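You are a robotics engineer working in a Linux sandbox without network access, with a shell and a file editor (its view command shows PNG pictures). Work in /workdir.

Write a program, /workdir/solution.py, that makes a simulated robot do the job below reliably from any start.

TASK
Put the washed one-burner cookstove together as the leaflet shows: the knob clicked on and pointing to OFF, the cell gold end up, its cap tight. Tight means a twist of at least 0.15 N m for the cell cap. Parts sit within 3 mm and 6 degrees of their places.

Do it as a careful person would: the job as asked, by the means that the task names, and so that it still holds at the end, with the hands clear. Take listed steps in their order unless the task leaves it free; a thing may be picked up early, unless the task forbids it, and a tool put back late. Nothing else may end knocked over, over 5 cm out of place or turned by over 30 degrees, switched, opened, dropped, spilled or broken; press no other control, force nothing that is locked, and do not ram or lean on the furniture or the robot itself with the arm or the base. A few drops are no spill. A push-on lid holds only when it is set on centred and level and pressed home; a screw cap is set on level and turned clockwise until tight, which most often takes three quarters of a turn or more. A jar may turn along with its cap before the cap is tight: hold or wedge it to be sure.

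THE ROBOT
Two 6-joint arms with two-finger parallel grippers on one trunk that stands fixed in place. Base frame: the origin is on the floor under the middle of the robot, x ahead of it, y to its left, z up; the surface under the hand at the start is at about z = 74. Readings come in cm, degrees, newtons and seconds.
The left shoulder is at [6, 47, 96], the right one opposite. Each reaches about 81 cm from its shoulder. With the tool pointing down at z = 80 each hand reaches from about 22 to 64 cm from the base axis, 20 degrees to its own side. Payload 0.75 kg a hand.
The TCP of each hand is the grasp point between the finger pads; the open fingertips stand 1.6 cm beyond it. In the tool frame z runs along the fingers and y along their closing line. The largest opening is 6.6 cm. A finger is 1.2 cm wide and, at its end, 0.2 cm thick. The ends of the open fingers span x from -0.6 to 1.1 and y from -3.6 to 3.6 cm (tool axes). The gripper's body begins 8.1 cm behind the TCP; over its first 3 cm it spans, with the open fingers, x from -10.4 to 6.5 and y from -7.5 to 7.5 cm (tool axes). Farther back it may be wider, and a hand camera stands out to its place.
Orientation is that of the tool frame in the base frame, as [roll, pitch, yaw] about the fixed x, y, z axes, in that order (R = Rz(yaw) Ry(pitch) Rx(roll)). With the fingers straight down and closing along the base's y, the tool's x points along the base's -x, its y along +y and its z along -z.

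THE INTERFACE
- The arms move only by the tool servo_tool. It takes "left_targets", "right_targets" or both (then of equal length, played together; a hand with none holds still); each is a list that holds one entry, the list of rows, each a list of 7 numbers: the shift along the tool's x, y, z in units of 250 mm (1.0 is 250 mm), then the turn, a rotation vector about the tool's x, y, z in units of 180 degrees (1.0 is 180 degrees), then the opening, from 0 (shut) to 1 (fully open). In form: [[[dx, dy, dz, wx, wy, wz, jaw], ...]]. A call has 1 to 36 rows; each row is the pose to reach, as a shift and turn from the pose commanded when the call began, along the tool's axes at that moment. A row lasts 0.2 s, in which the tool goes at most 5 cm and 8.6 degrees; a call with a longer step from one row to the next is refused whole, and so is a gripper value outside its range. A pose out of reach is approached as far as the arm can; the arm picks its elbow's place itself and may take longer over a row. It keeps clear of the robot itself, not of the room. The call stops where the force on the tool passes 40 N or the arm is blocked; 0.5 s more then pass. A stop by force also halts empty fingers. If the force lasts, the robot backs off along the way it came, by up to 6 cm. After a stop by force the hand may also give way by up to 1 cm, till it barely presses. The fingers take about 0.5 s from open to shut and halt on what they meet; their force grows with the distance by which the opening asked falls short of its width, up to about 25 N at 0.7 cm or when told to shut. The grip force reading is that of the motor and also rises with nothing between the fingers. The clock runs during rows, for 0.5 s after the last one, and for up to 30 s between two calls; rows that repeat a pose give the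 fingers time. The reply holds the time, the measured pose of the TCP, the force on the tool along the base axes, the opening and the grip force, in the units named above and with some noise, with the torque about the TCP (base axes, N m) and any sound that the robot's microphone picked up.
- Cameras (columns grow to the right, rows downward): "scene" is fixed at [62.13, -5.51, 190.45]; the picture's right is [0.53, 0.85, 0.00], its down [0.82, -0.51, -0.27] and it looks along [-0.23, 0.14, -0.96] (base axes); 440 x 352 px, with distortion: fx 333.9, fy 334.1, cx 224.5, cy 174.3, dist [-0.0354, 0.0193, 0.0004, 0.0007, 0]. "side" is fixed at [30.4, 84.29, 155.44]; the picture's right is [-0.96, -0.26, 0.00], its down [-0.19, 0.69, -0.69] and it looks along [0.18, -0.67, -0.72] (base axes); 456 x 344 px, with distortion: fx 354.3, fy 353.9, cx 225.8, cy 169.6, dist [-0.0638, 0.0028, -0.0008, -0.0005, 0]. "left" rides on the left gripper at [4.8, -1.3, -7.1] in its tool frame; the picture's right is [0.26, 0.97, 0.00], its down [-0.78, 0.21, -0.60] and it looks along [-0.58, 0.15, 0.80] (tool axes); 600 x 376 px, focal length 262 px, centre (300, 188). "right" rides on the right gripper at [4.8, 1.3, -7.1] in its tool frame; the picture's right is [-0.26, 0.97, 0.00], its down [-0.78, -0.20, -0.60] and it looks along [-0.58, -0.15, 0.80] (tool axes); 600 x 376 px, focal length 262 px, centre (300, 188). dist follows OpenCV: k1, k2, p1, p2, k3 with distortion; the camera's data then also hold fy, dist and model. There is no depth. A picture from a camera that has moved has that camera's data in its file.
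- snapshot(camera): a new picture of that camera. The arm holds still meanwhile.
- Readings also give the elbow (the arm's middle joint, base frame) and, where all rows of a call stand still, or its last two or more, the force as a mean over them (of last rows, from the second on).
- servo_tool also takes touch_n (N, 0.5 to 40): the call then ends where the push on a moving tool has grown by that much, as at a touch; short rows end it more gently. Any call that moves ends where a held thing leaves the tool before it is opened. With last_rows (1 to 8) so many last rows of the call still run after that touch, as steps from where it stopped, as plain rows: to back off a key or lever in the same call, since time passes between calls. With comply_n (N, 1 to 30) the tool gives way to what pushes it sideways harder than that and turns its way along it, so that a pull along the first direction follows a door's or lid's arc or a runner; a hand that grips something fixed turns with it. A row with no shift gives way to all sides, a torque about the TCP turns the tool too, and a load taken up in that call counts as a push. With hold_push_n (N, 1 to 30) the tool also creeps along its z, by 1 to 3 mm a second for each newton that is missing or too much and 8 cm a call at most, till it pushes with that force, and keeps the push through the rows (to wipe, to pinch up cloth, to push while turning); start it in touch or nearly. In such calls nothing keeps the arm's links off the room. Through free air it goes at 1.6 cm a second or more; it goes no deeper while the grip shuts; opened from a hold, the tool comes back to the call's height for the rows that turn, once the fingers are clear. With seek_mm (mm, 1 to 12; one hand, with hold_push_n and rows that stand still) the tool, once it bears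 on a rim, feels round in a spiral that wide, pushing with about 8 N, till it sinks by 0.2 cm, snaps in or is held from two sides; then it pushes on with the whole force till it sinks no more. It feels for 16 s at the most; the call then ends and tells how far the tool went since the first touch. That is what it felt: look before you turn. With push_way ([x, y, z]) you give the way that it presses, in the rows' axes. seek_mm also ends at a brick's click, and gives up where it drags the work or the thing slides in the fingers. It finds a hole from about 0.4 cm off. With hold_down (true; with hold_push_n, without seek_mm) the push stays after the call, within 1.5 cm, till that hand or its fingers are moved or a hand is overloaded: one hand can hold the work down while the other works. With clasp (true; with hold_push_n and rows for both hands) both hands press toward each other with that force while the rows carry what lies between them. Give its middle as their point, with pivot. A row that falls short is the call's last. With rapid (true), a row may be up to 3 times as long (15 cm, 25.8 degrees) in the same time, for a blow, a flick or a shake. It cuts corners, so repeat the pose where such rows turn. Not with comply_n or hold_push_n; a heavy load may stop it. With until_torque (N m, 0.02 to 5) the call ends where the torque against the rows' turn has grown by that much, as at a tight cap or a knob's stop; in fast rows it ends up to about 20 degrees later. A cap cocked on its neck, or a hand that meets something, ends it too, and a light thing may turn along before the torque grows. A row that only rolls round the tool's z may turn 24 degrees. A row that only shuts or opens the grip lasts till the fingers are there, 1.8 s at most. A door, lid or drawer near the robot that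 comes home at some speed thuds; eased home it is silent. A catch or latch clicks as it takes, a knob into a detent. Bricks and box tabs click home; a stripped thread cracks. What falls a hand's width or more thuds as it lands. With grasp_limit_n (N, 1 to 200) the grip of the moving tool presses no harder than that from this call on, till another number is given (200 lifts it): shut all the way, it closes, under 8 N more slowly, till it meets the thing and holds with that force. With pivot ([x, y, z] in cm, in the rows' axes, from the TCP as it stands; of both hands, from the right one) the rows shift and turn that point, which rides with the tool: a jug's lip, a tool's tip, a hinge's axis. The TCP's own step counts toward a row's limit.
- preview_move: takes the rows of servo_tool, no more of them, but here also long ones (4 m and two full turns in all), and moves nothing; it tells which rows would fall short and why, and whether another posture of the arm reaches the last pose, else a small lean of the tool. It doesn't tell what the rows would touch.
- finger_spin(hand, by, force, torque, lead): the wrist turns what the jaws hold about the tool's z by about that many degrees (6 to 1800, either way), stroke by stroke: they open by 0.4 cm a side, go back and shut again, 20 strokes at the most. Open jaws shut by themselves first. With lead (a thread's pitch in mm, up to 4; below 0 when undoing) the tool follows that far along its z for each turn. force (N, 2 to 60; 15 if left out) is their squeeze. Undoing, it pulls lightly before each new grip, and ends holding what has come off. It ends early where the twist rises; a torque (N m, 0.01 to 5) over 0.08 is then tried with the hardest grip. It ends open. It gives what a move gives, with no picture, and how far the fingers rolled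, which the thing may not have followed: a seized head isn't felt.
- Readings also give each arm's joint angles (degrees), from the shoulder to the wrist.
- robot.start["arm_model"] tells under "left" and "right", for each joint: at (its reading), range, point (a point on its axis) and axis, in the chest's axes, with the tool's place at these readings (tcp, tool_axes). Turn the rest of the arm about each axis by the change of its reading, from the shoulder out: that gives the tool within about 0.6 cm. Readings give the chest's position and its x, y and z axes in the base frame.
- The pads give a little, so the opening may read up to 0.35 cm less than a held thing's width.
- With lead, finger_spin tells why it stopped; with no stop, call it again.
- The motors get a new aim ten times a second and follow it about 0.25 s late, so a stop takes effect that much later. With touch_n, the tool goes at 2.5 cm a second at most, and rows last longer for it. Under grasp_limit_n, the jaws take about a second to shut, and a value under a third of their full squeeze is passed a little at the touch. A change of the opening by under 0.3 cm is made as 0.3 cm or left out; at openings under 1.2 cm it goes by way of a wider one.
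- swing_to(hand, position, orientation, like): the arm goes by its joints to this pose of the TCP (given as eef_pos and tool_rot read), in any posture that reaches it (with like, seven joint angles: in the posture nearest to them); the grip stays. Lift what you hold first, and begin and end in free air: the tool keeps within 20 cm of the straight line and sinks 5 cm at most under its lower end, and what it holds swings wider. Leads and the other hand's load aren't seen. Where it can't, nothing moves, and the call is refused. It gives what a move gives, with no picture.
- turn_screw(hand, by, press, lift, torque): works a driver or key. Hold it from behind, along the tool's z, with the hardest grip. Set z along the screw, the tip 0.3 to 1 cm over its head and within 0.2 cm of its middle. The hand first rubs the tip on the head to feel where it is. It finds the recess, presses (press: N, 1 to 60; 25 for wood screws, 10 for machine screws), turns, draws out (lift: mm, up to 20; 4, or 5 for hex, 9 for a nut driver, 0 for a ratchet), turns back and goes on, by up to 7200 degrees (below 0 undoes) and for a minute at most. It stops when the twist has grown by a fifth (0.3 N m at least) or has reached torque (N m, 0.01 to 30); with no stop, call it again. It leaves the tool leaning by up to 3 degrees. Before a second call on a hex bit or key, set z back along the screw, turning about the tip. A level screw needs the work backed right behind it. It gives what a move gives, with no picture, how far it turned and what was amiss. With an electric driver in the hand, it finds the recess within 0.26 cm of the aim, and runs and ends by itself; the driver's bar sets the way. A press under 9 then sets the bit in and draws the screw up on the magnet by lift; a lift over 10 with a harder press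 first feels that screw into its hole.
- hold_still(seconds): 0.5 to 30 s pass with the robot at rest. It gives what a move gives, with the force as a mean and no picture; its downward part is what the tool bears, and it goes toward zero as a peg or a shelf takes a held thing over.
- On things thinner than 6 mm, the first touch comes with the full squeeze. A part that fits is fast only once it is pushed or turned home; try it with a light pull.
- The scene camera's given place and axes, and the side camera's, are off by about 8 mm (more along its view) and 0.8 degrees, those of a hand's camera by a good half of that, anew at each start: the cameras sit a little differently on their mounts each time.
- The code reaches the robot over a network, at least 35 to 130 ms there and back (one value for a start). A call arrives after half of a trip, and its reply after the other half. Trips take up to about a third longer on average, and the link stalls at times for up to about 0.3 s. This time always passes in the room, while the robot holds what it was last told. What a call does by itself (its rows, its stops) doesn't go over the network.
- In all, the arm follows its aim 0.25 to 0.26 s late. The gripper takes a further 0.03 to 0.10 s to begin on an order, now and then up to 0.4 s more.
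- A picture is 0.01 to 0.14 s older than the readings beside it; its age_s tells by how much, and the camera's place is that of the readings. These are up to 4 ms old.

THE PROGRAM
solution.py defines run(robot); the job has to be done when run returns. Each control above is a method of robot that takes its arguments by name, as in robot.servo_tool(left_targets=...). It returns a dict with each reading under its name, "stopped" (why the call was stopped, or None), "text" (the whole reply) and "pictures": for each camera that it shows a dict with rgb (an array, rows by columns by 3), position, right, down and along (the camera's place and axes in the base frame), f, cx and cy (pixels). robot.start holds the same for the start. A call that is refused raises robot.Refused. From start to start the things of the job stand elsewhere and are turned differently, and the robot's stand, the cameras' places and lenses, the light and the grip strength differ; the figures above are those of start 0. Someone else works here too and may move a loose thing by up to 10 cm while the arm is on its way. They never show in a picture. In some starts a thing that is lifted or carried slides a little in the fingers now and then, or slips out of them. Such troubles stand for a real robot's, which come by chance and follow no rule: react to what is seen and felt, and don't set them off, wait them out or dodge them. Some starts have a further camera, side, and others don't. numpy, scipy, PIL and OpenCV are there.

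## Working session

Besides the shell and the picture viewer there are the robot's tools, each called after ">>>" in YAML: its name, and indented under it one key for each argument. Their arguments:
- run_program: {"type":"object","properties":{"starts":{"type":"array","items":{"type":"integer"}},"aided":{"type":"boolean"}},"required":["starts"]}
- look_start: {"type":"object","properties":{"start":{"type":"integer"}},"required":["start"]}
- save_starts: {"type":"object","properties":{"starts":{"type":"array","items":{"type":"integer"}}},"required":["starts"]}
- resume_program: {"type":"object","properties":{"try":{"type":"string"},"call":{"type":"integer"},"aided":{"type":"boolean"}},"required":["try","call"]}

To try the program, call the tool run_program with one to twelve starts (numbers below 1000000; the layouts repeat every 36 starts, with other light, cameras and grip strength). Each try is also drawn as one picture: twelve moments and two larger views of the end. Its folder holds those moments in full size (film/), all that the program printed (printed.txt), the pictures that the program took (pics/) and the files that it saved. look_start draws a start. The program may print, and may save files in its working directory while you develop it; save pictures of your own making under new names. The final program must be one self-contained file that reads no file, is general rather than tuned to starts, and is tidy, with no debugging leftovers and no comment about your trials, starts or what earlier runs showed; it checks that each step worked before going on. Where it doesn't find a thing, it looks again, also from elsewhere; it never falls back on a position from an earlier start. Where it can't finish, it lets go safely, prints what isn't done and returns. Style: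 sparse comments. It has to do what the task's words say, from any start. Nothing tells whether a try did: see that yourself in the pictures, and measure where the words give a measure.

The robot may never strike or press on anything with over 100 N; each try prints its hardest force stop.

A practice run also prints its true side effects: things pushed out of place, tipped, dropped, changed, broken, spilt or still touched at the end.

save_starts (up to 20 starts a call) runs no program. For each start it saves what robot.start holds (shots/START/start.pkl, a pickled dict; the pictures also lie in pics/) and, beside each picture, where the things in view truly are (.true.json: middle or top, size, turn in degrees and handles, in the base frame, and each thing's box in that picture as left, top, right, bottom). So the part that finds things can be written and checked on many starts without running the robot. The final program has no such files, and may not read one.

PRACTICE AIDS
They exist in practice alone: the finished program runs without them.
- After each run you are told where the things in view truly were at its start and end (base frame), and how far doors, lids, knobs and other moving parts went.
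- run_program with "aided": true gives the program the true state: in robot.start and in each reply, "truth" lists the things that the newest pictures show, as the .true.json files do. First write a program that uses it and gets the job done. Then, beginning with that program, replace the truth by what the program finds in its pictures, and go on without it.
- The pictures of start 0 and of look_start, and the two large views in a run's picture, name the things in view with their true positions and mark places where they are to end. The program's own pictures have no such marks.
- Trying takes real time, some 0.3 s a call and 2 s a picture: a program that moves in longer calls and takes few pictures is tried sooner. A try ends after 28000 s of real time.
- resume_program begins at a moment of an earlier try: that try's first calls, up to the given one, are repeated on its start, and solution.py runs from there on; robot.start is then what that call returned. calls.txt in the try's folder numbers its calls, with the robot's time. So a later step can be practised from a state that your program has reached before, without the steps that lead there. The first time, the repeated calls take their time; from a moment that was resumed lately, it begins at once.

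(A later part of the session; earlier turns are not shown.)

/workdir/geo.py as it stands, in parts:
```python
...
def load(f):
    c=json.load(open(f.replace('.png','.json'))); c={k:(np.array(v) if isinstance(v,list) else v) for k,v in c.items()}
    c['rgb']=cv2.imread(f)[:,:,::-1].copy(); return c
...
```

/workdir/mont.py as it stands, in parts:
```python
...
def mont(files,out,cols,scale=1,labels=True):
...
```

```bash
cd /workdir && cat lib0.py && cat t1.py && cat fing.py && cat ba.py && cat tab.py && cat mont.py
```

```text
import numpy as np, cv2, pickle
from scipy.spatial.transform import Rotation as Rot
DOWN=np.diag([-1.,1.,-1.])
def rz(a): return Rot.from_euler('z',a,degrees=True).as_matrix()
def ry(a): return Rot.from_euler('y',a,degrees=True).as_matrix()
def rx(a): return Rot.from_euler('x',a,degrees=True).as_matrix()
class Arm:
    def __init__(s,robot,side):
        s.robot=robot; s.side=side; s.take(robot.start); s.cp=s.p.copy(); s.cR=s.R.copy(); s.jaw=1.0
    def take(s,r):
        s.r=r; s.p=np.array(r[s.side+'_eef_pos']); s.R=Rot.from_euler('xyz',r[s.side+'_tool_rot'],degrees=True).as_matrix()
        s.w=r[s.side+'_gripper_width']; s.F=np.array(r[s.side+'_wrist_force'])
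    def rows(s,p,R,jaw,step=4.,ang=8.,hold=0):
        d=s.cR.T@(np.array(p)-s.cp); w=Rot.from_matrix(s.cR.T@R).as_rotvec(degrees=True)
        n=int(max(1,np.ceil(np.linalg.norm(d)/step),np.ceil(np.linalg.norm(w)/ang)))
        rows=[[*(d*k/n/25),*(w*k/n/180),jaw] for k in range(1,n+1)]
        return [[float(x) for x in r] for r in rows+[rows[-1]]*hold]
    def go(s,p=None,R=None,jaw=None,step=4.,ang=8.,hold=0,**kw):
        p=s.cp if p is None else np.array(p,float); R=s.cR if R is None else R; jaw=s.jaw if jaw is None else jaw
        r=s.robot.servo_tool(**{s.side+'_targets':[s.rows(p,R,jaw,step,ang,hold)]},**kw)
        s.take(r); s.cp=p.copy(); s.cR=R.copy(); s.jaw=jaw
        pass
        return r
def ik(side,p,R):
    s=-1 if side=='left' else 1
    w=np.array(p)-19.97*R[:,2]-np.array([6,-47*s,96.])
    phi=np.degrees(np.arctan2(w[1],w[0])); d=np.linalg.norm(w)
    a,b=30.585,30.0
    if d>a+b-0.2: return None,d
    pol=np.degrees(np.arctan2(np.hypot(w[0],w[1]),w[2]))
    u=pol-np.degrees(np.arccos((a*a+d*d-b*b)/(2*a*d))); f=pol+np.degrees(np.arccos((b*b+d*d-a*a)/(2*b*d)))
    W=(rz(phi)@ry(f)).T@R
    e=Rot.from_matrix(W).as_euler('ZYZ',degrees=True)
    return np.array([s*phi,u-11.225,0,f-u+11.225,s*e[0],e[1],s*e[2]]),d
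def lean(az,tilt,spin=0):
    return rz(az)@ry(-tilt)@rz(spin)@DOWN
def fk(side,q):
    s=-1 if side=='left' else 1
    B=rz(s*q[0]); z=np.array([0,0,1.])
    F=B@ry(q[1]+q[3]); R=F@rz(s*q[4])@ry(q[5])@rz(s*q[6])
    return np.array([6,-47*s,96.])+B@ry(q[1]+11.225)@z*30.585+F@z*30+R@z*19.97,R
def swing(A,p,R):
    p=np.array(p,float); q,_=ik(A.side,p,R)
    r=A.robot.swing_to(hand=A.side,position=[float(x) for x in p],orientation=[float(x) for x in Rot.from_matrix(R).as_euler('xyz',degrees=True)],like=[float(x) for x in q])
    A.take(r); A.cp=p; A.cR=R
    if r['stopped']: print(r['stopped'])
def okq(q,d=0): return q is not None and q[5]>12 and q[5]<124 and abs(q[4])<170 and abs(q[6])<172 and q[1]<68 and q[3]<172
LOG=[]
def shot(A,tag):
    A.go(hold=1)
    s=A.robot.snapshot(camera=A.side)
    LOG.append(dict(side=A.side,tag=tag,pic=s['pictures'][A.side],r={k:v for k,v in A.r.items() if k.startswith(('left','right'))},truth=s.get('truth'),cp=A.cp,cR=A.cR))
V={'left':[
 ('tube',(34,27.5,79),[(-35,0,6),(-35,15,8),(-90,45,8),(20,45,10)]),
 ('top',(29,34.5,76.5),[(-30,0,4),(-90,35,5),(30,45,6)]),
 ('ring',(42,47.7,76.5),[(0,0,4),(0,-20,4),(-60,35,5),(-60,48,7)]),
 ('pan',(50.5,34,79),[(-15,0,12),(-15,-15,12),(-15,25,14),(-80,50,14)]),
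 ('spindle',(36,14.5,84),[(-45,0,2.8),(-45,-25,2.8),(20,0,2.8),(-120,0,2.8),(-45,25,2.8),(0,48,2.8),(-90,48,2.8)]),
 ('socket',(50,8,83.5),[(-42,10,3),(-42,35,3),(-10,50,4)]),
 ('stove',(43,8,82),[(-42,5,18),(0,5,18),(-80,10,20)])],
 'right':[
 ('knob',(28.9,-31.4,77),[(35,0,4),(35,-25,4),(100,40,5),(-20,40,5)]),
 ('cell',(38.7,-34.4,77.5),[(20,0,5),(80,40,6)]),
 ('cap',(41.4,-20.8,77),[(35,0,4),(35,-20,4),(-15,42,6)]),
 ('collar',(38.5,-12,76.5),[(45,0,4),(45,-20,5),(0,42,6)]),
 ('dish',(55.5,-19.2,76),[(30,0,8),(30,30,8),(80,45,10)]),
 ('well',(36,1.5,83),[(58,3,3.5),(58,30,4),(10,48,4)]),
 ('stove',(43,8,82),[(55,25,16),(20,25,18)])]}
def views(side):
    for tag,P,vs in V[side]:
        for az,t,d in vs:
            R=lean(az,t); p=np.array(P)-R@np.array([-0.3*(d-3),0,d])
            q,dd=ik(side,p,R)
            if not okq(q) or not okq(ik(side,p+[0,0,3],R)[0]): print('skip',tag,az,t,q,dd); continue
            yield tag,p,R
def run(robot):
    L=Arm(robot,'left'); B=Arm(robot,'right')
    try:
        swing(L,[36,14,100],DOWN)
        swing(B,[36,-6,100],lean(90,60))
        for sp in [0,-45,-90,-135,-180,45,85]:
            swing(L,[36,14,98],lean(0,0,sp)); L.go(hold=1); shot(B,'gripper')
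        swing(B,[30,-35,100],DOWN)
        swing(L,[42,8,92],lean(-42,10))
        for j in [0,0.2,0.4,0.6,0.8,1]:
            L.go(jaw=j,hold=3); shot(L,'jaw')
        for A in [L,B]:
            side=A.side
            for tag,p,R in views(side):
                A.go(A.cp+[0,0,3])
                mid=(A.cp+p)/2; mid[2]=max(A.cp[2],p[2])+4
                Rm=Rot.from_matrix([A.cR,R]).mean().as_matrix()
                if okq(ik(side,mid,Rm)[0]): swing(A,mid,Rm)
                swing(A,p+[0,0,3],R); A.go(p,R,step=1); shot(A,tag)
            A.go(A.cp+[0,0,3]); swing(A,[30,40 if side=='left' else -40,102],DOWN)
    finally: pickle.dump(LOG,open('log.pkl','wb'))
from ba import *
log=pickle.load(open('runs/011_start0/log.pkl','rb'))
def shape(p,name):
    s=1 if name=='f+' else -1
    return [finger(p,s),Hull(DARK,[(x,s*y,z) for z,xs,t in [(-3.4,(-1.2,2.15),1.6),(-5.2,(-2.,3.3),2.4),(-6.5,(-2.,3.3),2.4)] for x in xs for y in (0,t)],marked=False)]
P=dict(P0); P.update(fX0=-1.7,fX1=2.5,fx0=-.4,fx1=.7,fz0=1.6,fT=2.2)
views=[];pairs=[];M0=[]
def add(pic,r,side,g):
    v=View(pic); v.g=g; w=r[side+'_gripper_width']
    v.F=[Body(n,shape(P,n),pose((0,s*w/2,0))) for s,n in ((1,'f+'),(-1,'f-'))]; views.append(v); pairs.extend((v,f) for f in v.F)
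for s in range(40):
    d=pickle.load(open(f'shots/{s}/start.pkl','rb'))
    for side in ['left','right']:
        sg=1 if side=='left' else -1
        add(d['pictures'][side],d,side,len(M0)); M0.append(pose((4.8,-1.27*sg,-7.1),(inv(tool_pose(d,side))@views[-1].T)[:3,:3]))
for l in log[8:13]*4: add(l['pic'],l['r'],'left',0)
def apply(x):
    x=x.reshape(-1,6)
    for v in views: v.T=nudged(M0[v.g],x[v.g])
x=np.zeros(6*len(M0)); sig=np.tile([.25]*3+[.4]*3,len(M0))
ps={k:(.3,['f+','f-']) for k in 'fy fY fx0 fz0 fx1 fz1 ft fX0 fX1 fT'.split()}
outs,sd=bundle(pairs,lambda v:v.F,apply,x,sig,P,ps,[24,12,6,3,2,2],shape)
x=x.reshape(-1,6); print(x[::2].mean(0),x[1::2].mean(0),x.std(0),sd.reshape(-1,6).mean(0)); print(x[:2])
json.dump(P,open('P.json','w')); pickle.dump([nudged(m,d) for m,d in zip(M0,x)],open('mounts.pkl','wb'))
mont([draw(views[i],outs,1) for i in [0,1,80,81,82,11]],'v/a.png',3)
from dev0 import *
from scipy.spatial import cKDTree
import json
def all_edges(solids,eye,f): return np.vstack([e[0] for s in solids if s.marked for e in s.edges(eye,2.5/f)])
def bundle(pairs,scene_of,apply,x,sig,P,psig,reaches,shape=shapes,creases=(),Pprior=None,its=3):
    """x: pose variables with zero-mean prior sig; P: shape params, psig: {name:(sigma,bodies)}"""
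    keys=list(psig); Pp=dict(Pprior or P); n=len(x); bodies={id(b):b for _,b in pairs}
    for v,_ in pairs:
        for b in scene_of(v): bodies[id(b)]=b
    things=list({id(t):t for p in pairs for t in p}.values())
    def reshape():
        S={}
        for b in bodies.values(): b.solids=S.setdefault(b.name,None) or shape(P,b.name); S[b.name]=b.solids
    for reach in reaches:
        apply(x); reshape()
        outs=[Outline(v,b,scene_of(v),reach<=3 and b.name in creases) for v,b in pairs]
        outs=[o for o in outs if len(o.points)]
        T0={id(t):t.T.copy() for t in things}; D={id(t):np.zeros((6,n)) for t in things}
        for i in range(n):
            xx=x.copy(); xx[i]+=1e-3; apply(xx)
            for t in things:
                if not np.array_equal(t.T,T0[id(t)]): D[id(t)][:,i]=offset(t.T,T0[id(t)])/1e-3
        apply(x)
        pert={(k,nm):shape({**P,k:P[k]+1e-3},nm) for k in keys for nm in psig[k][1]}
        for o in outs:
            o.search(reach); J=np.zeros((len(o.points),n+len(keys)))
            J[:,:n]=o.slopes(o.body.T[:3,3])@D[id(o.body)]-o.slopes(o.view.T[:3,3])@D[id(o.view)]
            g=o.slopes(o.body.T[:3,3])[:,:3]@o.body.T[:3,:3]; eye=carry(inv(o.body.T),o.view.T[:3,3])
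            for j,k in enumerate(keys):
                if o.body.name in psig[k][1]:
                    E=all_edges(pert[k,o.body.name],eye,o.view.f); d,i=cKDTree(E).query(o.points)
                    J[:,n+j]=((E[i]-o.points)*g).sum(1)/1e-3*(d<5e-3)
            o.cols=np.flatnonzero(abs(J).max(0)>1e-9); o.J=J[:,o.cols]
            o.m0=o.found-(o.pixels()[0]*o.normals).sum(1)[:,None]
        dx=np.zeros(n+len(keys)); W=np.r_[sig,[psig[k][0] for k in keys]]**-2.; cur=np.r_[x,[P[k]-Pp[k] for k in keys]]
        for scale in np.geomspace(reach,max(reach/3,.8),its):
            H=np.diag(W); b=-W*cur; tot=[]
            for o in outs:
                m=o.m0-(o.J@dx[o.cols])[:,None]; t=o.strength/(1+(m/scale)**2)**2; r=np.arange(len(m)); k=t.argmax(1)
                Jw=o.J.T*t[r,k]/scale**2; H[np.ix_(o.cols,o.cols)]+=Jw@o.J; b[o.cols]+=Jw@o.m0[r,k]; tot.append(abs(m[r,k])[o.strength[r,k]>.2])
            dx=np.linalg.solve(H,b)
        x+=dx[:n]
        for j,k in enumerate(keys): P[k]+=dx[n+j]
        print(reach,'median miss',np.median(np.concatenate(tot)).round(3),flush=True)
    apply(x); reshape(); sd=np.sqrt(np.diag(np.linalg.inv(H)))
    print(' '.join(f'{k}={P[k]:.3f}({sd[n+j]:.2f})' for j,k in enumerate(keys)))
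    return outs,sd[:n]
import json,glob,pickle
T={}
for s in range(40):
    th={}
    for f in glob.glob(f'shots/{s}/pics/*.true.json'):
        for t in json.load(open(f))['things']: th[t['name']]=t
    T[s]=th
if __name__=='__main__':
    names=sorted({n for s in T for n in T[s]})
    print(names)
    for n in names:
        print('==',n, {tuple(T[s][n]['size']) for s in T if n in T[s]}, {k for s in T if n in T[s] for k in T[s][n]})
        print(' | '.join(f"{s}:{t['centre'][0]:.0f},{t['centre'][1]:.0f},z{t['foot_top_z'][0]},y{t['yaw']:.0f}"+(f",T{t['tilt']}" if t['tilt'] else '') for s in range(36) for t in [T[s].get(n)] if t))
import sys,cv2,numpy as np
def mont(files,out,cols,scale=1,labels=True):
    ims=[]
    for f in files:
        im=cv2.imread(f) if isinstance(f,str) else f
        if im is None: continue
        im=cv2.resize(im,None,fx=scale,fy=scale,interpolation=cv2.INTER_CUBIC if scale>1 else cv2.INTER_AREA)
        if labels and isinstance(f,str): cv2.putText(im,'/'.join(f.replace('/pics','').split('/')[-2:]),(3,12),0,0.4,(0,255,255),1)
        ims.append(im)
    h=max(i.shape[0] for i in ims); w=max(i.shape[1] for i in ims)
    rows=(len(ims)+cols-1)//cols
    M=np.zeros((rows*h,cols*w,3),np.uint8)
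    for k,i in enumerate(ims): M[k//cols*h:k//cols*h+i.shape[0],k%cols*w:k%cols*w+i.shape[1]]=i
    cv2.imwrite(out,M)
if __name__=='__main__':
    mont(sys.argv[4:],sys.argv[1],int(sys.argv[2]),float(sys.argv[3]))
```

```bash
cd /workdir && cat wba.py && cat wba2.py && cat P.json && python3 -c "
import pickle
x,P=pickle.load(open('wba2.pkl','rb'))
print({k:round(v,3) for k,v in P.items()})" && ls runs runs/011_start0 v && cat shots/0/pics/000_scene.true.json | head -c 3000
```

```text
from ba import *
import lib0,sys
log=pickle.load(open('runs/011_start0/log.pkl','rb')); mounts=pickle.load(open('mounts.pkl','rb'))
P={**P0,**json.load(open('P.json'))}
def fshape(p,s): return [finger(p,s),Hull(DARK,[(x,s*y,z) for z,xs,ts in [(-3.4,(-1.9,1.85),(.5,2.3)),(-5.0,(-2.6,3.3),(.6,3.)),(-6.5,(-2.6,3.3),(.6,3.))] for x in xs for y in ts],marked=False)]
FS={s:fshape(P,s) for s in (1,-1)}
init=dict(dish=(55.5,-19.2,75.2,0),tube=(34,27.5,75.2,0),ring=(42,47.7,75.2,0),top=(29,34.5,75.2,0),pan=(50.5,34,75.2,0),collar=(38.5,-12,75.9,0),cell=(38.7,-34.4,74,0),knob=(28.9,-31.4,75.2,-80),cap=(41.4,-20.8,75.2,0),board=(45,8,75.2,0),bench=(23,0,74,0))
B={n:Body(n,shapes(P,n),pose(v[:3],turn(Z,v[3]))) for n,v in init.items()}
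ST=[Body('stove',shapes(P,'stove'),pose((50,8,82.2))) for k in range(4)]
bl=list(B.values())+ST; B0=[b.T.copy() for b in bl]
views=[];pairs=[]
for i,l in enumerate(log):
    if i in (1,2,3,4,5,6,7,8,9,10,11,55,58): continue
    v=View(l['pic']); v.i=i; v.side=side=l['side']; v.mount=mounts[side=='right']; T=tool_pose(l['r'],side); v.q=lib0.ik(side,T[:3,3],T[:3,:3])[0]
    w=l['r'][side+'_gripper_width']; v.riders=[Body('f',FS[s],inv(v.mount)@pose((0,s*w/2,0))) for s in (1,-1)]
    v.stove=ST[0 if i<16 else 1 if i<55 else 2 if i<58 else 3]
    v.scene=list(B.values())+[v.stove]; v.T=T@v.mount; v.key=None
    views.append(v)
    for b in v.scene:
        if b.name!='bench' and (b.name in('stove','board') or np.linalg.norm(b.T[:3,3]-v.T[:3,3])<40): pairs.append((v,b))
nv=len(views); J6=[0,1,3,4,5,6]
def apply(x):
    x=x.reshape(-1,6)
    for k,v in enumerate(views):
        d=x[int(v.side=='right')]+x[2+k]
        if v.key is None or (d!=v.key).any():
            q=v.q.copy(); q[J6]+=d; v.T=pose(*lib0.fk(v.side,q))@v.mount; v.key=d.copy()
    for k,b in enumerate(bl): b.T=nudged(B0[k],x[2+nv+k])
sig=np.r_[[2.]*12,[.3,.5,.5,.8,.8,.8]*nv,np.concatenate([[.03,.03,.02,.05,.05,.3] if b.name!='stove' else [.05,.05,.05,.05,.05,.05] if b is ST[0] else [.3,.3,.05,.05,.05,1] for b in bl])]
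def show(outs,idx,f='v/a.png',cols=4,k=1,box=(90,0,540,290)): mont([draw(v,outs,k,box) for v in views if v.i in idx],f,cols)
if __name__=='__main__':
    x=np.zeros(len(sig))
    ps={k:(.15,['stove']) for k in 'sy wx wy px py'.split()}
    outs,sd=bundle(pairs,lambda v:v.scene,apply,x,sig,P,ps,[30,24,16,12,8,6])
    print(x.reshape(-1,6)[:2],x.reshape(-1,6)[-4:])
    pickle.dump((x,P),open('wba.pkl','wb'))
    show(outs,[12,15,18,22,26,32,36,39,43,46,54,60])
from wba import *
import wba
x,P1=pickle.load(open('wba.pkl','rb')); P.update(P1)
P.update(h1o=2.1,h1i=1.35,h2o=2.1)
grp=dict(d='dish',t='tube',r='ring',c='top',p='pan',l='collar',k='knob',e='cell',a='cap')
ps={k:(.15,['stove']) for k in 'sx0 sx1 sy so so2 si sit sz wx wy wo wo2 wit wi wz px py br br2 bz bz1 pr pz tx ty0 ty1'.split()}
ps.update({k:(.15,['dish']) for k in 'dr dri drb drf dh dhole'.split()})
ps.update({k:(.2,['board']) for k in P if k[:2] in('h1','h2')})
ps.update({k:(.15,[grp[k[0]]]) for k in P if k[1]=='_'})
for k in 't_h r_h c_h p_h l_h k_h a_h'.split(): ps[k]=(.02,ps[k][1])
outs,sd=bundle(pairs,lambda v:v.scene,apply,x,sig,P,ps,[8,6,4,3,3,2,2],creases=('dish','tube','ring','top','cap','collar','cell','board'))
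X_=x.reshape(-1,6); print(X_[:2]); 
for b in bl: print(b.name,b.T[:3,3],turn_vector(b.T[:3,:3]))
for k,v in enumerate(views): print(v.i,v.q[J6].round(),X_[2+k]+X_[int(v.side=='right')],offset(v.T@inv(v.mount),pose(*lib0.fk(v.side,v.q))))
pickle.dump((x,P),open('wba2.pkl','wb'))
show(outs,[13,15,18,20,22,27,32,35,41,43,46,49,50,53,56],cols=5,k=2,box=(205,50,395,220))
{"sx0": -17.8, "sx1": 10.2, "sy": 12.5, "sh": 7.0, "so": 1.7, "si": 1.25, "sit": 1.45, "sz": 1.4, "wx": -14, "wy": -6.5, "wo": 1.7, "wi": 1.4, "wz": 1.4, "px": -14, "py": 6.5, "br": 0.85, "br2": 0.7, "bz": 0.8, "bz1": 0.55, "pr": 0.25, "pz": 2.4, "tx": 0.6, "ty0": 2.6, "ty1": 3.5, "dr": 7.25, "dri": 6.95, "drb": 6.2, "drf": 6.0, "dh": 1.7, "dhole": 1.85, "dt": 0.15, "t_s": 1.1, "t_z1": 3.2, "t_z2": 4.6, "t_r": 2.9, "t_ri": 2.45, "t_z3": 5.1, "t_b": 0.8, "t_z4": 3.8, "t_h": 5.8, "r_s": 2.3, "r_z1": 0.6, "r_z2": 1.65, "r_rt": 2.55, "r_i": 1.15, "r_h": 1.95, "r_r": 2.9, "c_s": 1.0, "c_z1": 0.7, "c_z2": 1.75, "c_h": 1.9, "c_r": 2.0, "p_o": 8.85, "p_i": 8.25, "p_t": 0.6, "p_w": 0.25, "p_in": 3.6, "p_z": 5.6, "p_h": 7.0, "p_li": 8.25, "p_lo": 8.85, "l_r": 2.4, "l_i": 0.95, "l_h": 0.9, "k_r": 1.9, "k_z": 0.8, "k_w": 0.6, "k_l": 1.8, "k_h": 2.8, "k_a": 0.2, "k_b": 1.75, "k_c": 0.2, "e_r": 1.3, "e_z": 3.6, "e_h": 4.85, "e_n": 0.4, "a_r": 2.03, "a_h": 2.35, "h1x": -11, "h1y": 19.5, "h1o": 1.9, "h1i": 1.3, "h1z": 2.2, "h2x": -11, "h2y": 36, "h2o": 1.9, "h2i": 1.3, "h2z": 0.5, "fy": 0.0035157374331983644, "fY": 0.5951264073771776, "fx0": -0.1764017274727591, "fz0": 1.5808420252834865, "fx1": 0.8181424902006111, "fz1": 1.5851416328181016, "ft": 0.17109550163507406, "ft0": 0.2, "fX0": -2.3419482045321534, "fX1": 2.0365352819731917, "fT": 2.8443258408383065, "fT0": 1.8}{'so2': np.float64(1.552), 'wo2': np.float64(1.573), 'wit':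 np.float64(1.532), 'r_r0': np.float64(2.881), 'r_it': np.float64(1.199), 'sx0': np.float64(-18.078), 'sx1': np.float64(10.03), 'sy': np.float64(12.555), 'sh': 7.0, 'so': np.float64(1.681), 'si': np.float64(1.265), 'sit': np.float64(1.344), 'sz': np.float64(1.372), 'wx': np.float64(-14.056), 'wy': np.float64(-7.542), 'wo': np.float64(1.646), 'wi': np.float64(1.366), 'wz': np.float64(1.19), 'px': np.float64(-14.053), 'py': np.float64(6.542), 'br': np.float64(0.94), 'br2': np.float64(0.795), 'bz': np.float64(0.794), 'bz1': np.float64(0.369), 'pr': np.float64(0.289), 'pz': np.float64(2.362), 'tx': np.float64(0.844), 'ty0': np.float64(2.795), 'ty1': np.float64(3.714), 'dr': np.float64(7.314), 'dri': np.float64(6.949), 'drb': np.float64(6.184), 'drf': np.float64(6.148), 'dh': np.float64(1.749), 'dhole': np.float64(1.821), 'dt': 0.15, 't_s': np.float64(1.216), 't_z1': np.float64(3.346), 't_z2': np.float64(4.591), 't_r': np.float64(2.906), 't_ri': np.float64(2.464), 't_z3': np.float64(5.041), 't_b': np.float64(0.727), 't_z4': np.float64(3.933), 't_h': np.float64(5.797), 'r_s': np.float64(2.196), 'r_z1': np.float64(0.604), 'r_z2': np.float64(1.564), 'r_rt': np.float64(2.602), 'r_i': np.float64(1.083), 'r_h': np.float64(1.942), 'r_r': np.float64(2.897), 'c_s': np.float64(0.954), 'c_z1': np.float64(0.778), 'c_z2': np.float64(1.671), 'c_h': np.float64(1.9), 'c_r': np.float64(1.999), 'p_o': np.float64(8.775), 'p_i': np.float64(8.224), 'p_t': np.float64(0.633), 'p_w': np.float64(0.272), 'p_in': np.float64(3.663), 'p_z': np.float64(5.315), 'p_h': np.float64(6.935), 'p_li': np.float64(8.316), 'p_lo': np.float64(8.86), 'l_r': np.float64(2.385), 'l_i': np.float64(1.018), 'l_h': np.float64(0.932), 'k_r': np.float64(1.903), 'k_z': np.float64(0.989), 'k_w': np.float64(0.566), 'k_l': np.float64(1.86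), 'k_h': np.float64(2.825), 'k_a': np.float64(0.092), 'k_b': np.float64(1.727), 'k_c': np.float64(0.218), 'e_r': np.float64(1.287), 'e_z': np.float64(3.667), 'e_h': np.float64(4.782), 'e_n': np.float64(0.398), 'a_r': np.float64(1.869), 'a_h': np.float64(2.395), 'h1x': np.float64(-11.005), 'h1y': np.float64(19.483), 'h1o': np.float64(2.193), 'h1i': np.float64(1.375), 'h1z': np.float64(2.211), 'h2x': np.float64(-10.981), 'h2y': np.float64(36.569), 'h2o': np.float64(2.023), 'h2i': np.float64(1.193), 'h2z': np.float64(0.604), 'fy': 0.004, 'fY': 0.595, 'fx0': -0.176, 'fz0': 1.581, 'fx1': 0.818, 'fz1': 1.585, 'ft': 0.171, 'ft0': 0.2, 'fX0': -2.342, 'fX1': 2.037, 'fT': 2.844, 'fT0': 1.8}
runs:
002_start1
004_start0
005_start0
006_start0
007_start0
008_start0
009_start0
010_start0
011_start0

runs/011_start0:
calls.txt
film
film.png
log.pkl
pics
printed.txt
solution.py

v:
a.png
b.png
c.png
{"time_s": 0.0, "things": [{"name": "drip dish", "centre": [55.5, -19.2, 76.0], "size": [14.5, 14.5, 1.7], "yaw": 172.0, "tilt": 0, "foot_top_z": [75.2, 76.9], "box": [158, 245, 203, 290]}, {"name": "mixing tube", "centre": [34.0, 27.5, 78.1], "size": [5.8, 5.8, 5.8], "yaw": -90.0, "tilt": 0, "foot_top_z": [75.2, 81.0], "box": [256, 134, 272, 150]}, {"name": "brass burner ring", "centre": [42.0, 47.7, 76.2], "size": [5.8, 5.8, 2.0], "yaw": 82.0, "tilt": 0, "foot_top_z": [75.2, 77.1], "box": [312, 128, 328, 144]}, {"name": "burner top", "centre": [29.0, 34.5, 76.1], "size": [4.0, 4.0, 1.9], "yaw": 128.0, "tilt": 0, "foot_top_z": [75.2, 77.1], "box": [265, 120, 276, 131]}, {"name": "pan support", "centre": [50.5, 34.0, 78.7], "size": [17.7, 17.7, 7.0], "yaw": -90.0, "tilt": 0, "foot_top_z": [75.2, 82.2], "box": [278, 148, 328, 198]}, {"name": "knob collar", "centre": [38.5, -12.0, 76.3], "size":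 [4.8, 4.8, 0.9], "yaw": -90.0, "tilt": 0, "foot_top_z": [75.9, 76.8], "box": [167, 206, 181, 220]}, {"name": "igniter cell", "centre": [38.7, -34.4, 76.5], "size": [2.6, 2.6, 5.0], "yaw": 164.0, "tilt": 0, "foot_top_z": [74.0, 79.0], "box": [111, 244, 123, 252]}, {"name": "burner knob", "centre": [28.9, -31.4, 76.6], "size": [3.8, 3.8, 2.8], "yaw": -80.0, "tilt": 0, "foot_top_z": [75.2, 78.0], "box": [106, 213, 119, 225]}, {"name": "cell cap", "centre": [41.4, -20.8, 76.4], "size": [4.1, 4.1, 2.4], "yaw": 68.0, "tilt": 0, "foot_top_z": [75.2, 77.5], "box": [150, 227, 162, 240]}, {"name": "one-burner stove body", "centre": [46.2, 6.8, 79.9], "size": [27.5, 28.0, 9.4], "yaw": -90.0, "tilt": 0, "foot_top_z": [75.2, 84.6], "box": [182, 149, 290, 256]}, {"name": "burner parts board", "centre": [45.0, 8.0, 75.7], "size": [82.0, 33.0, 3.4], "yaw": -90.0, "tilt": 0, "foot_top_z": [74.0, 77.4], "box": [111, 107, 353, 305]}]}
```

View /workdir/start0/pics/000_scene.png

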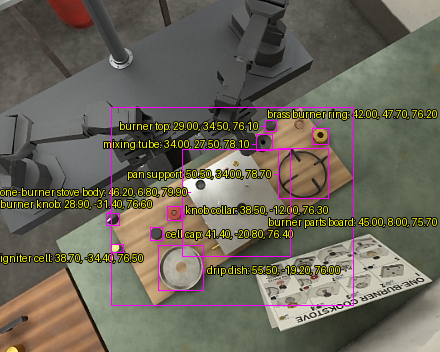

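```bash
cd /workdir && python3 tab.py | cut -c1-1100
```

```text
['brass burner ring', 'burner knob', 'burner parts board', 'burner top', 'cell cap', 'drip dish', 'igniter cell', 'knob collar', 'mixing tube', 'one-burner stove body', 'pan support']
== brass burner ring {(5.8, 5.8, 2.0)} {'yaw', 'tilt', 'foot_top_z', 'name', 'size', 'centre', 'box'}
0:42,48,z75.2,y82 | 1:42,42,z74.0,y-161 | 2:44,43,z75.2,y-155 | 3:42,39,z75.2,y153 | 4:34,27,z75.2,y48 | 5:31,34,z75.2,y95 | 6:40,23,z75.2,y-7 | 7:34,35,z75.2,y-79 | 8:30,28,z75.2,y-32 | 9:32,33,z73.5,y100,T24 | 10:43,40,z73.4,y-71,T22 | 11:37,37,z73.6,y93,T24 | 12:35,40,z75.2,y26 | 13:39,22,z75.2,y-90 | 14:32,30,z75.2,y-57 | 15:33,38,z73.4,y12,T26 | 16:38,36,z73.5,y-175,T30 | 17:42,42,z74.0,y-139 | 18:34,36,z75.2,y-90 | 19:29,41,z75.2,y119 | 20:41,42,z75.2,y47 | 21:29,24,z75.2,y132 | 22:31,36,z75.2,y46 | 23:30,32,z75.2,y-157 | 24:34,41,z73.4,y56,T19 | 25:39,32,z75.2,y-90 | 26:33,38,z75.2,y-179 | 27:36,36,z75.2,y39 | 28:30,40,z75.2,y89 | 29:40,47,z74.0,y-144 | 30:30,33,z75.2,y52 | 31:47,46,z73.5,y-15,T21 | 32:34,42,z74.0,y-39 | 33:50,55,z73.4,y106,T27 | 34:43,41,z73.9,y-176,T7 | 35:30,33,z75.2,y-122
== burner knob {(3.8, 3.8, 2.8)} {'yaw', 'tilt', 'foot_top_z', 'name', 'size', 'centre', 'box'}
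0:29,-31,z75.2,y-80 | 1:45,-31,z75.2,y-21 | 2:42,-25,z75.2,y-97 | 3:37,-33,z75.2,y41 | 4:46,-36,z75.2,y3 | 5:29,-26,z75.2,y-175 | 6:37,-16,z74.0,y-93,T28 | 7:43,-28,z75.2,y140 | 8:50,-44,z73.8,y-12,T29 | 9:32,-8,z73.7,y151,T24 | 10:50,-38,z75.2,y-19 | 11:59,-40,z73.7,y-39,T23 | 12:37,-27,z75.2,y-81 | 13:32,-23,z73.7,y-110,T27 | 14:48,-40,z73.9,y-94,T24 | 15:43,-24,z75.2,y44 | 16:40,-13,z75.2,y55 | 17:36,-32,z75.2,y33 | 18:30,-19,z75.2,y85 | 19:35,-18,z75.2,y-41 | 20:41,-8,z75.2,y-81 | 21:27,-14,z73.7,y-128,T26 | 22:30,-20,z75.2,y-133 | 23:30,-41,z74.0,y-9 | 24:27,-9,z73.6,y-154,T33 | 25:36,-22,z75.2,y-21 | 26:42,-35,z74.0,y89 | 27:30,-23,z75.2,y5 | 28:29,-16,z75.2,y46 | 29:45,-41,z74.0,y170 | 30:31,-26,z75.2,y-149 | 31:50,-35,z75.2,y152 | 32:34,-46,z74.0,y-172 | 33:37,-9,z73.7,y-72,T29 | 34:40,-36,z75.2,y64 | 35:32,-20,z75.2,y52
== burner parts board {(82.0, 33.0, 3.4)} {'yaw', 'tilt', 'foot_top_z', 'name', 'size', 'centre', 'box'}
0:45,8,z74.0,y-90 | 1:50,-2,z74.0,y-90 | 2:50,3,z74.0,y-90 | 3:45,-2,z74.0,y-90 | 4:50,-7,z74.0,y-90 | 5:45,3,z74.0,y-90 | 6:55,-7,z74.0,y-90 | 7:50,8,z74.0,y-90 | 8:45,-2,z74.0,y-90 | 9:50,8,z74.0,y-90 | 10:45,-2,z74.0,y-90 | 11:55,3,z74.0,y-90 | 12:50,8,z74.0,y-90 | 13:50,-7,z74.0,y-90 | 14:45,3,z74.0,y-90 | 15:50,3,z74.0,y-90 | 16:55,8,z74.0,y-90 | 17:50,-2,z74.0,y-90 | 18:45,8,z74.0,y-90 | 19:45,13,z74.0,y-90 | 20:55,13,z74.0,y-90 | 21:45,-2,z74.0,y-90 | 22:45,8,z74.0,y-90 | 23:45,3,z74.0,y-90 | 24:45,-2,z74.0,y-90 | 25:50,3,z74.0,y-90 | 26:45,8,z74.0,y-90 | 27:45,3,z74.0,y-90 | 28:45,8,z74.0,y-90 | 29:50,3,z74.0,y-90 | 30:45,3,z74.0,y-90 | 31:50,3,z74.0,y-90 | 32:50,-2,z74.0,y-90 | 33:55,13,z74.0,y-90 | 34:50,-2,z74.0,y-90 | 35:45,3,z74.0,y-90
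== burner top {(4.0, 4.0, 1.9)} {'yaw', 'tilt', 'foot_top_z', 'name', 'size', 'centre', 'box'}
0:29,34,z75.2,y128 | 1:34,27,z75.2,y-90 | 2:32,44,z73.6,y-148,T12 | 3:27,38,z73.7,y24,T11 | 4:43,32,z75.2,y74 | 5:30,45,z72.9,y44,T49 | 6:45,35,z73.7,y-167,T12 | 7:34,52,z74.0,y-64 | 8:32,41,z74.0,y-132 | 9:37,47,z75.2,y14 | 10:28,40,z73.6,y156,T12 | 11:41,29,z75.2,y-160 | 12:40,52,z74.0,y-138 | 13:37,32,z75.2,y6 | 14:45,45,z73.7,y-106,T12 | 15:32,11,z73.7,y10,T11 | 16:40,44,z75.2,y93 | 17:32,13,z73.6,y-27,T12 | 18:29,45,z75.2,y-10 | 19:37,53,z75.2,y34 | 20:51,56,z74.0,y106 | 21:36,42,z74.0,y-49 | 22:38,52,z74.0,y96 | 23:39,45,z73.8,y93,T12 | 24:46,39,z75.2,y-89 | 25:39,47,z74.0,y164 | 26:46,49,z75.2,y-156 | 27:29,46,z74.0,y53 | 28:37,50,z73.8,y-3,T11 | 29:36,33,z75.2,y6 | 30:48,43,z75.2,y-106 | 31:35,34,z75.2,y-20 | 32:39,28,z75.2,y174 | 33:42,53,z75.2,y-12 | 34:32,10,z73.6,y36,T12 | 35:37,47,z74.0,y22
== cell cap {(4.1, 4.1, 2.4)} {'yaw', 'tilt', 'foot_top_z', 'name', 'size', 'centre', 'box'}
0:41,-21,z75.2,y68 | 1:44,-37,z75.2,y16 | 2:39,-39,z73.9,y-96,T24 | 3:40,-44,z73.9,y96,T24 | 4:34,-29,z75.2,y81 | 5:32,-40,z73.9,y-98,T19 | 6:52,-35,z75.2,y128 | 7:33,-36,z74.0,y-161 | 8:40,-33,z75.2,y-166 | 9:49,-34,z73.8,y18,T22 | 10:37,-32,z75.2,y-169 | 11:39,-39,z73.9,y162,T20 | 12:54,-31,z75.2,y-49 | 13:44,-49,z73.7,y-23,T24 | 14:29,-36,z75.2,y-91 | 15:48,-37,z75.2,y119 | 16:48,-25,z75.2,y-30 | 17:52,-42,z75.2,y-11 | 18:50,-35,z73.8,y-71,T22 | 19:41,-31,z74.0,y129 | 20:37,-23,z73.8,y75,T23 | 21:37,-40,z75.2,y72 | 22:40,-20,z75.2,y156 | 23:37,-40,z74.0,y31 | 24:44,-43,z75.2,y-54 | 25:38,-41,z74.0,y128 | 26:29,-6,z75.2,y-92 | 27:46,-38,z75.2,y162 | 28:47,-35,z73.8,y28,T20 | 29:36,-32,z75.2,y-124 | 30:41,-37,z75.2,y-64 | 31:43,-40,z73.8,y111,T22 | 32:48,-33,z75.2,y9 | 33:41,-30,z73.8,y14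,T22 | 34:35,-23,z75.2,y-169 | 35:34,-41,z74.0,y-51
== drip dish {(14.5, 14.5, 1.7)} {'yaw', 'tilt', 'foot_top_z', 'name', 'size', 'centre', 'box'}
0:56,-19,z75.2,y172 | 1:61,-37,z75.2,y-110 | 2:57,-22,z75.2,y-90 | 3:58,-29,z75.2,y137 | 4:60,-34,z75.2,y85 | 5:56,-29,z75.2,y72 | 6:65,-37,z75.2,y94 | 7:60,-30,z75.2,y-93 | 8:57,-28,z75.2,y-95 | 9:63,-19,z75.2,y-135 | 10:52,-26,z75.2,y-90 | 11:62,-22,z75.2,y-90 | 12:62,-17,z75.2,y13 | 13:64,-34,z75.2,y-88 | 14:57,-25,z75.2,y113 | 15:63,-27,z75.2,y-140 | 16:61,-32,z75.2,y-99 | 17:60,-30,z75.2,y89 | 18:57,-18,z75.2,y169 | 19:56,-15,z75.2,y-39 | 20:68,-20,z75.2,y44 | 21:53,-26,z75.2,y-89 | 22:56,-24,z75.2,y-126 | 23:54,-32,z75.2,y-45 | 24:56,-26,z75.2,y-96 | 25:61,-31,z75.2,y143 | 26:54,-26,z75.2,y174 | 27:56,-23,z75.2,y-171 | 28:56,-20,z75.2,y63 | 29:57,-22,z75.2,y-90 | 30:58,-28,z75.2,y-160 | 31:57,-22,z75.2,y-90 | 32:63,-26,z75.2,y-179 | 33:64,-14,z75.2,y-112 | 34:60,-36,z75.2,y-176 | 35:57,-24,z75.2,y-167
== igniter cell {(2.6, 2.6, 5.0)} {'yaw', 'tilt', 'foot_top_z', 'name', 'size', 'centre', 'box'}
0:39,-34,z74.0,y164 | 1:52,-21,z75.2,y85 | 2:34,-32,z75.2,y-164 | 3:48,-44,z74.0,y179 | 4:36,-36,z75.2,y117 | 5:30,-19,z75.2,y-70 | 6:58,-48,z75.2,y-13 | 7:45,-36,z74.0,y-9 | 8:29,-19,z75.2,y-53 | 9:37,-32,z75.2,y-4 | 10:31,-39,z75.2,y123 | 11:39,-32,z75.2,y161 | 12:39,-36,z74.0,y-77 | 13:43,-43,z75.2,y-176 | 14:37,-41,z73.5,y-177,T90 | 15:32,-28,z74.0,y-28 | 16:48,-35,z74.0,y-128 | 17:48,-36,z75.2,y-77 | 18:42,-37,z73.5,y180,T90 | 19:33,-26,z75.2,y-163 | 20:51,-22,z75.2,y-42 | 21:48,-48,z73.7,y0,T90 | 22:41,-27,z75.2,y-17 | 23:33,-30,z75.2,y127 | 24:31,-46,z74.0,y-127 | 25:34,-34,z75.2,y10 | 26:29,0,z75.2,y41 | 27:29,-1,z75.2,y96 | 28:31,-36,z74.0,y-5,T90 | 29:34,-13,z75.2,y147 | 30:32,-16,z75.2,y3 | 31:41,-30,z75.2,y5 | 32:52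,-45,z74.0,y-98 | 33:48,-21,z75.2,y-55 | 34:47,-30,z75.2,y-149 | 35:29,-32,z75.2,y139
== knob collar {(4.8, 4.8, 0.9)} {'yaw', 'tilt', 'foot_top_z', 'name', 'size', 'centre', 'box'}
0:38,-12,z75.9,y-90 | 1:44,-22,z75.9,y-90 | 2:44,-17,z75.9,y-90 | 3:38,-22,z75.9,y-90 | 4:44,-27,z75.9,y-90 | 5:38,-17,z75.9,y-90 | 6:48,-27,z75.9,y-90 | 7:44,-12,z75.9,y-90 | 8:38,-22,z75.9,y-90 | 9:44,-12,z75.9,y-90 | 10:38,-22,z75.9,y-90 | 11:48,-17,z75.9,y-90 | 12:44,-12,z75.9,y-90 | 13:44,-27,z75.9,y-90 | 14:38,-17,z75.9,y-90 | 15:44,-17,z75.9,y-90 | 16:48,-12,z75.9,y-90 | 17:44,-22,z75.9,y-90 | 18:38,-12,z75.9,y-90 | 19:38,-7,z75.9,y-90 | 20:48,-7,z75.9,y-90 | 21:38,-22,z75.9,y-90 | 22:38,-12,z75.9,y-90 | 23:38,-17,z75.9,y-90 | 24:38,-22,z75.9,y-90 | 25:44,-17,z75.9,y-90 | 26:38,-12,z75.9,y-90 | 27:38,-17,z75.9,y-90 | 28:38,-12,z75.9,y-90 | 29:44,-17,z75.9,y-90 | 30:38,-17,z75.9,y-90 | 31:44,-17,z75.9,y-90 | 32:44,-22,z75.9,y-90 | 33:48,-7,z75.9,y-90 | 34:44,-22,z75.9,y-90 | 35:38,-17,z75.9,y-90
== mixing tube {(5.8, 5.8, 5.8)} {'yaw', 'tilt', 'foot_top_z', 'name', 'size', 'centre', 'box'}
0:34,28,z75.2,y-90 | 1:41,25,z75.2,y-16 | 2:39,22,z75.2,y-90 | 3:29,23,z75.2,y-107 | 4:39,12,z75.2,y-90 | 5:34,22,z75.2,y-90 | 6:39,11,z75.2,y-153 | 7:39,28,z75.2,y-90 | 8:29,15,z75.2,y177 | 9:44,52,z74.0,y81 | 10:31,20,z75.2,y-90 | 11:40,23,z75.2,y89 | 12:35,26,z75.2,y-153 | 13:51,34,z75.2,y16 | 14:32,47,z74.0,y166 | 15:47,46,z74.0,y-9 | 16:44,28,z75.2,y-90 | 17:38,23,z75.2,y-150 | 18:34,28,z75.2,y-90 | 19:37,31,z75.2,y-177 | 20:44,32,z75.2,y-90 | 21:29,15,z75.2,y82 | 22:34,28,z75.2,y-90 | 23:30,20,z75.2,y-96 | 24:34,18,z75.2,y-90 | 25:39,22,z75.2,y-90 | 26:34,28,z75.2,y-90 | 27:34,22,z75.2,y-90 | 28:29,28,z75.2,y-20 | 29:34,21,z75.2,y-122 | 30:38,43,z75.2,y88 | 31:35,24,z75.2,y-1 | 32:41,22,z75.2,y-96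 | 33:44,32,z75.2,y-90 | 34:38,28,z75.2,y-49 | 35:34,22,z75.2,y-90
== one-burner stove body {(27.5, 28.0, 9.4)} {'yaw', 'tilt', 'foot_top_z', 'name', 'size', 'centre', 'box'}
0:46,7,z75.2,y-90 | 1:51,-3,z75.2,y-90 | 2:51,2,z75.2,y-90 | 3:46,-3,z75.2,y-90 | 4:51,-8,z75.2,y-90 | 5:46,2,z75.2,y-90 | 6:56,-8,z75.2,y-90 | 7:51,7,z75.2,y-90 | 8:46,-3,z75.2,y-90 | 9:51,7,z75.2,y-90 | 10:46,-3,z75.2,y-90 | 11:56,2,z75.2,y-90 | 12:51,7,z75.2,y-90 | 13:51,-8,z75.2,y-90 | 14:46,2,z75.2,y-90 | 15:51,2,z75.2,y-90 | 16:56,7,z75.2,y-90 | 17:51,-3,z75.2,y-90 | 18:46,7,z75.2,y-90 | 19:46,12,z75.2,y-90 | 20:56,12,z75.2,y-90 | 21:46,-3,z75.2,y-90 | 22:46,7,z75.2,y-90 | 23:46,2,z75.2,y-90 | 24:46,-3,z75.2,y-90 | 25:51,2,z75.2,y-90 | 26:46,7,z75.2,y-90 | 27:46,2,z75.2,y-90 | 28:46,7,z75.2,y-90 | 29:51,2,z75.2,y-90 | 30:46,2,z75.2,y-90 | 31:51,2,z75.2,y-90 | 32:51,-3,z75.2,y-90 | 33:56,12,z75.2,y-90 | 34:51,-3,z75.2,y-90 | 35:46,2,z75.2,y-90
== pan support {(17.7, 17.7, 7.0)} {'yaw', 'tilt', 'foot_top_z', 'name', 'size', 'centre', 'box'}
0:50,34,z75.2,y-90 | 1:56,24,z75.2,y-90 | 2:56,29,z75.2,y-90 | 3:50,24,z75.2,y-90 | 4:56,19,z75.2,y-90 | 5:50,33,z75.2,y86 | 6:59,23,z75.2,y-4 | 7:56,34,z75.2,y-90 | 8:50,29,z75.2,y110 | 9:53,34,z75.2,y-113 | 10:50,24,z75.2,y-90 | 11:59,37,z75.2,y-110 | 12:52,38,z75.2,y-8 | 13:56,19,z75.2,y-90 | 14:48,28,z75.2,y167 | 15:56,29,z75.2,y-90 | 16:59,43,z75.2,y180 | 17:56,24,z75.2,y-90 | 18:50,39,z75.2,y-2 | 19:50,39,z75.2,y-90 | 20:60,39,z75.2,y-90 | 21:50,24,z75.2,y-90 | 22:50,34,z75.2,y-90 | 23:50,29,z75.2,y-90 | 24:50,24,z75.2,y-90 | 25:56,37,z75.2,y16 | 26:50,34,z75.2,y-90 | 27:50,29,z75.2,y-90 | 28:50,34,z75.2,y-90 | 29:56,29,z75.2,y-90 | 30:50,29,z75.2,y-90 | 31:56,29,z75.2,y-90 | 32:56,24,z75.2,y-90 | 33:60,39,z75.2,y-90 | 34:56,24,z75.2,y-90 | 35:50,29,z75.2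,y-90
```

```bash
cd /workdir && python3 -c "
import pickle
from mont import mont
log=pickle.load(open('runs/011_start0/log.pkl','rb'))
print([(i,l['tag']) for i,l in enumerate(log)])
import numpy as np
mont([np.ascontiguousarray(log[i]['pic']['rgb'][:,:,::-1]) for i in [13,15,26,29,33,36,38,41,43,49,52,56]],'v/a.png',3)
"; cat runs/011_start0/printed.txt | tail -30; ls pics
```

```text
[(0, 'gripper'), (1, 'gripper'), (2, 'gripper'), (3, 'gripper'), (4, 'gripper'), (5, 'gripper'), (6, 'gripper'), (7, 'jaw'), (8, 'jaw'), (9, 'jaw'), (10, 'jaw'), (11, 'jaw'), (12, 'jaw'), (13, 'tube'), (14, 'tube'), (15, 'tube'), (16, 'tube'), (17, 'top'), (18, 'top'), (19, 'top'), (20, 'ring'), (21, 'ring'), (22, 'ring'), (23, 'ring'), (24, 'pan'), (25, 'pan'), (26, 'pan'), (27, 'pan'), (28, 'spindle'), (29, 'spindle'), (30, 'spindle'), (31, 'spindle'), (32, 'spindle'), (33, 'spindle'), (34, 'spindle'), (35, 'socket'), (36, 'socket'), (37, 'socket'), (38, 'stove'), (39, 'stove'), (40, 'stove'), (41, 'knob'), (42, 'knob'), (43, 'knob'), (44, 'knob'), (45, 'cell'), (46, 'cell'), (47, 'cap'), (48, 'cap'), (49, 'cap'), (50, 'collar'), (51, 'collar'), (52, 'collar'), (53, 'dish'), (54, 'dish'), (55, 'dish'), (56, 'well'), (57, 'well'), (58, 'well'), (59, 'stove'), (60, 'stove')]
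```

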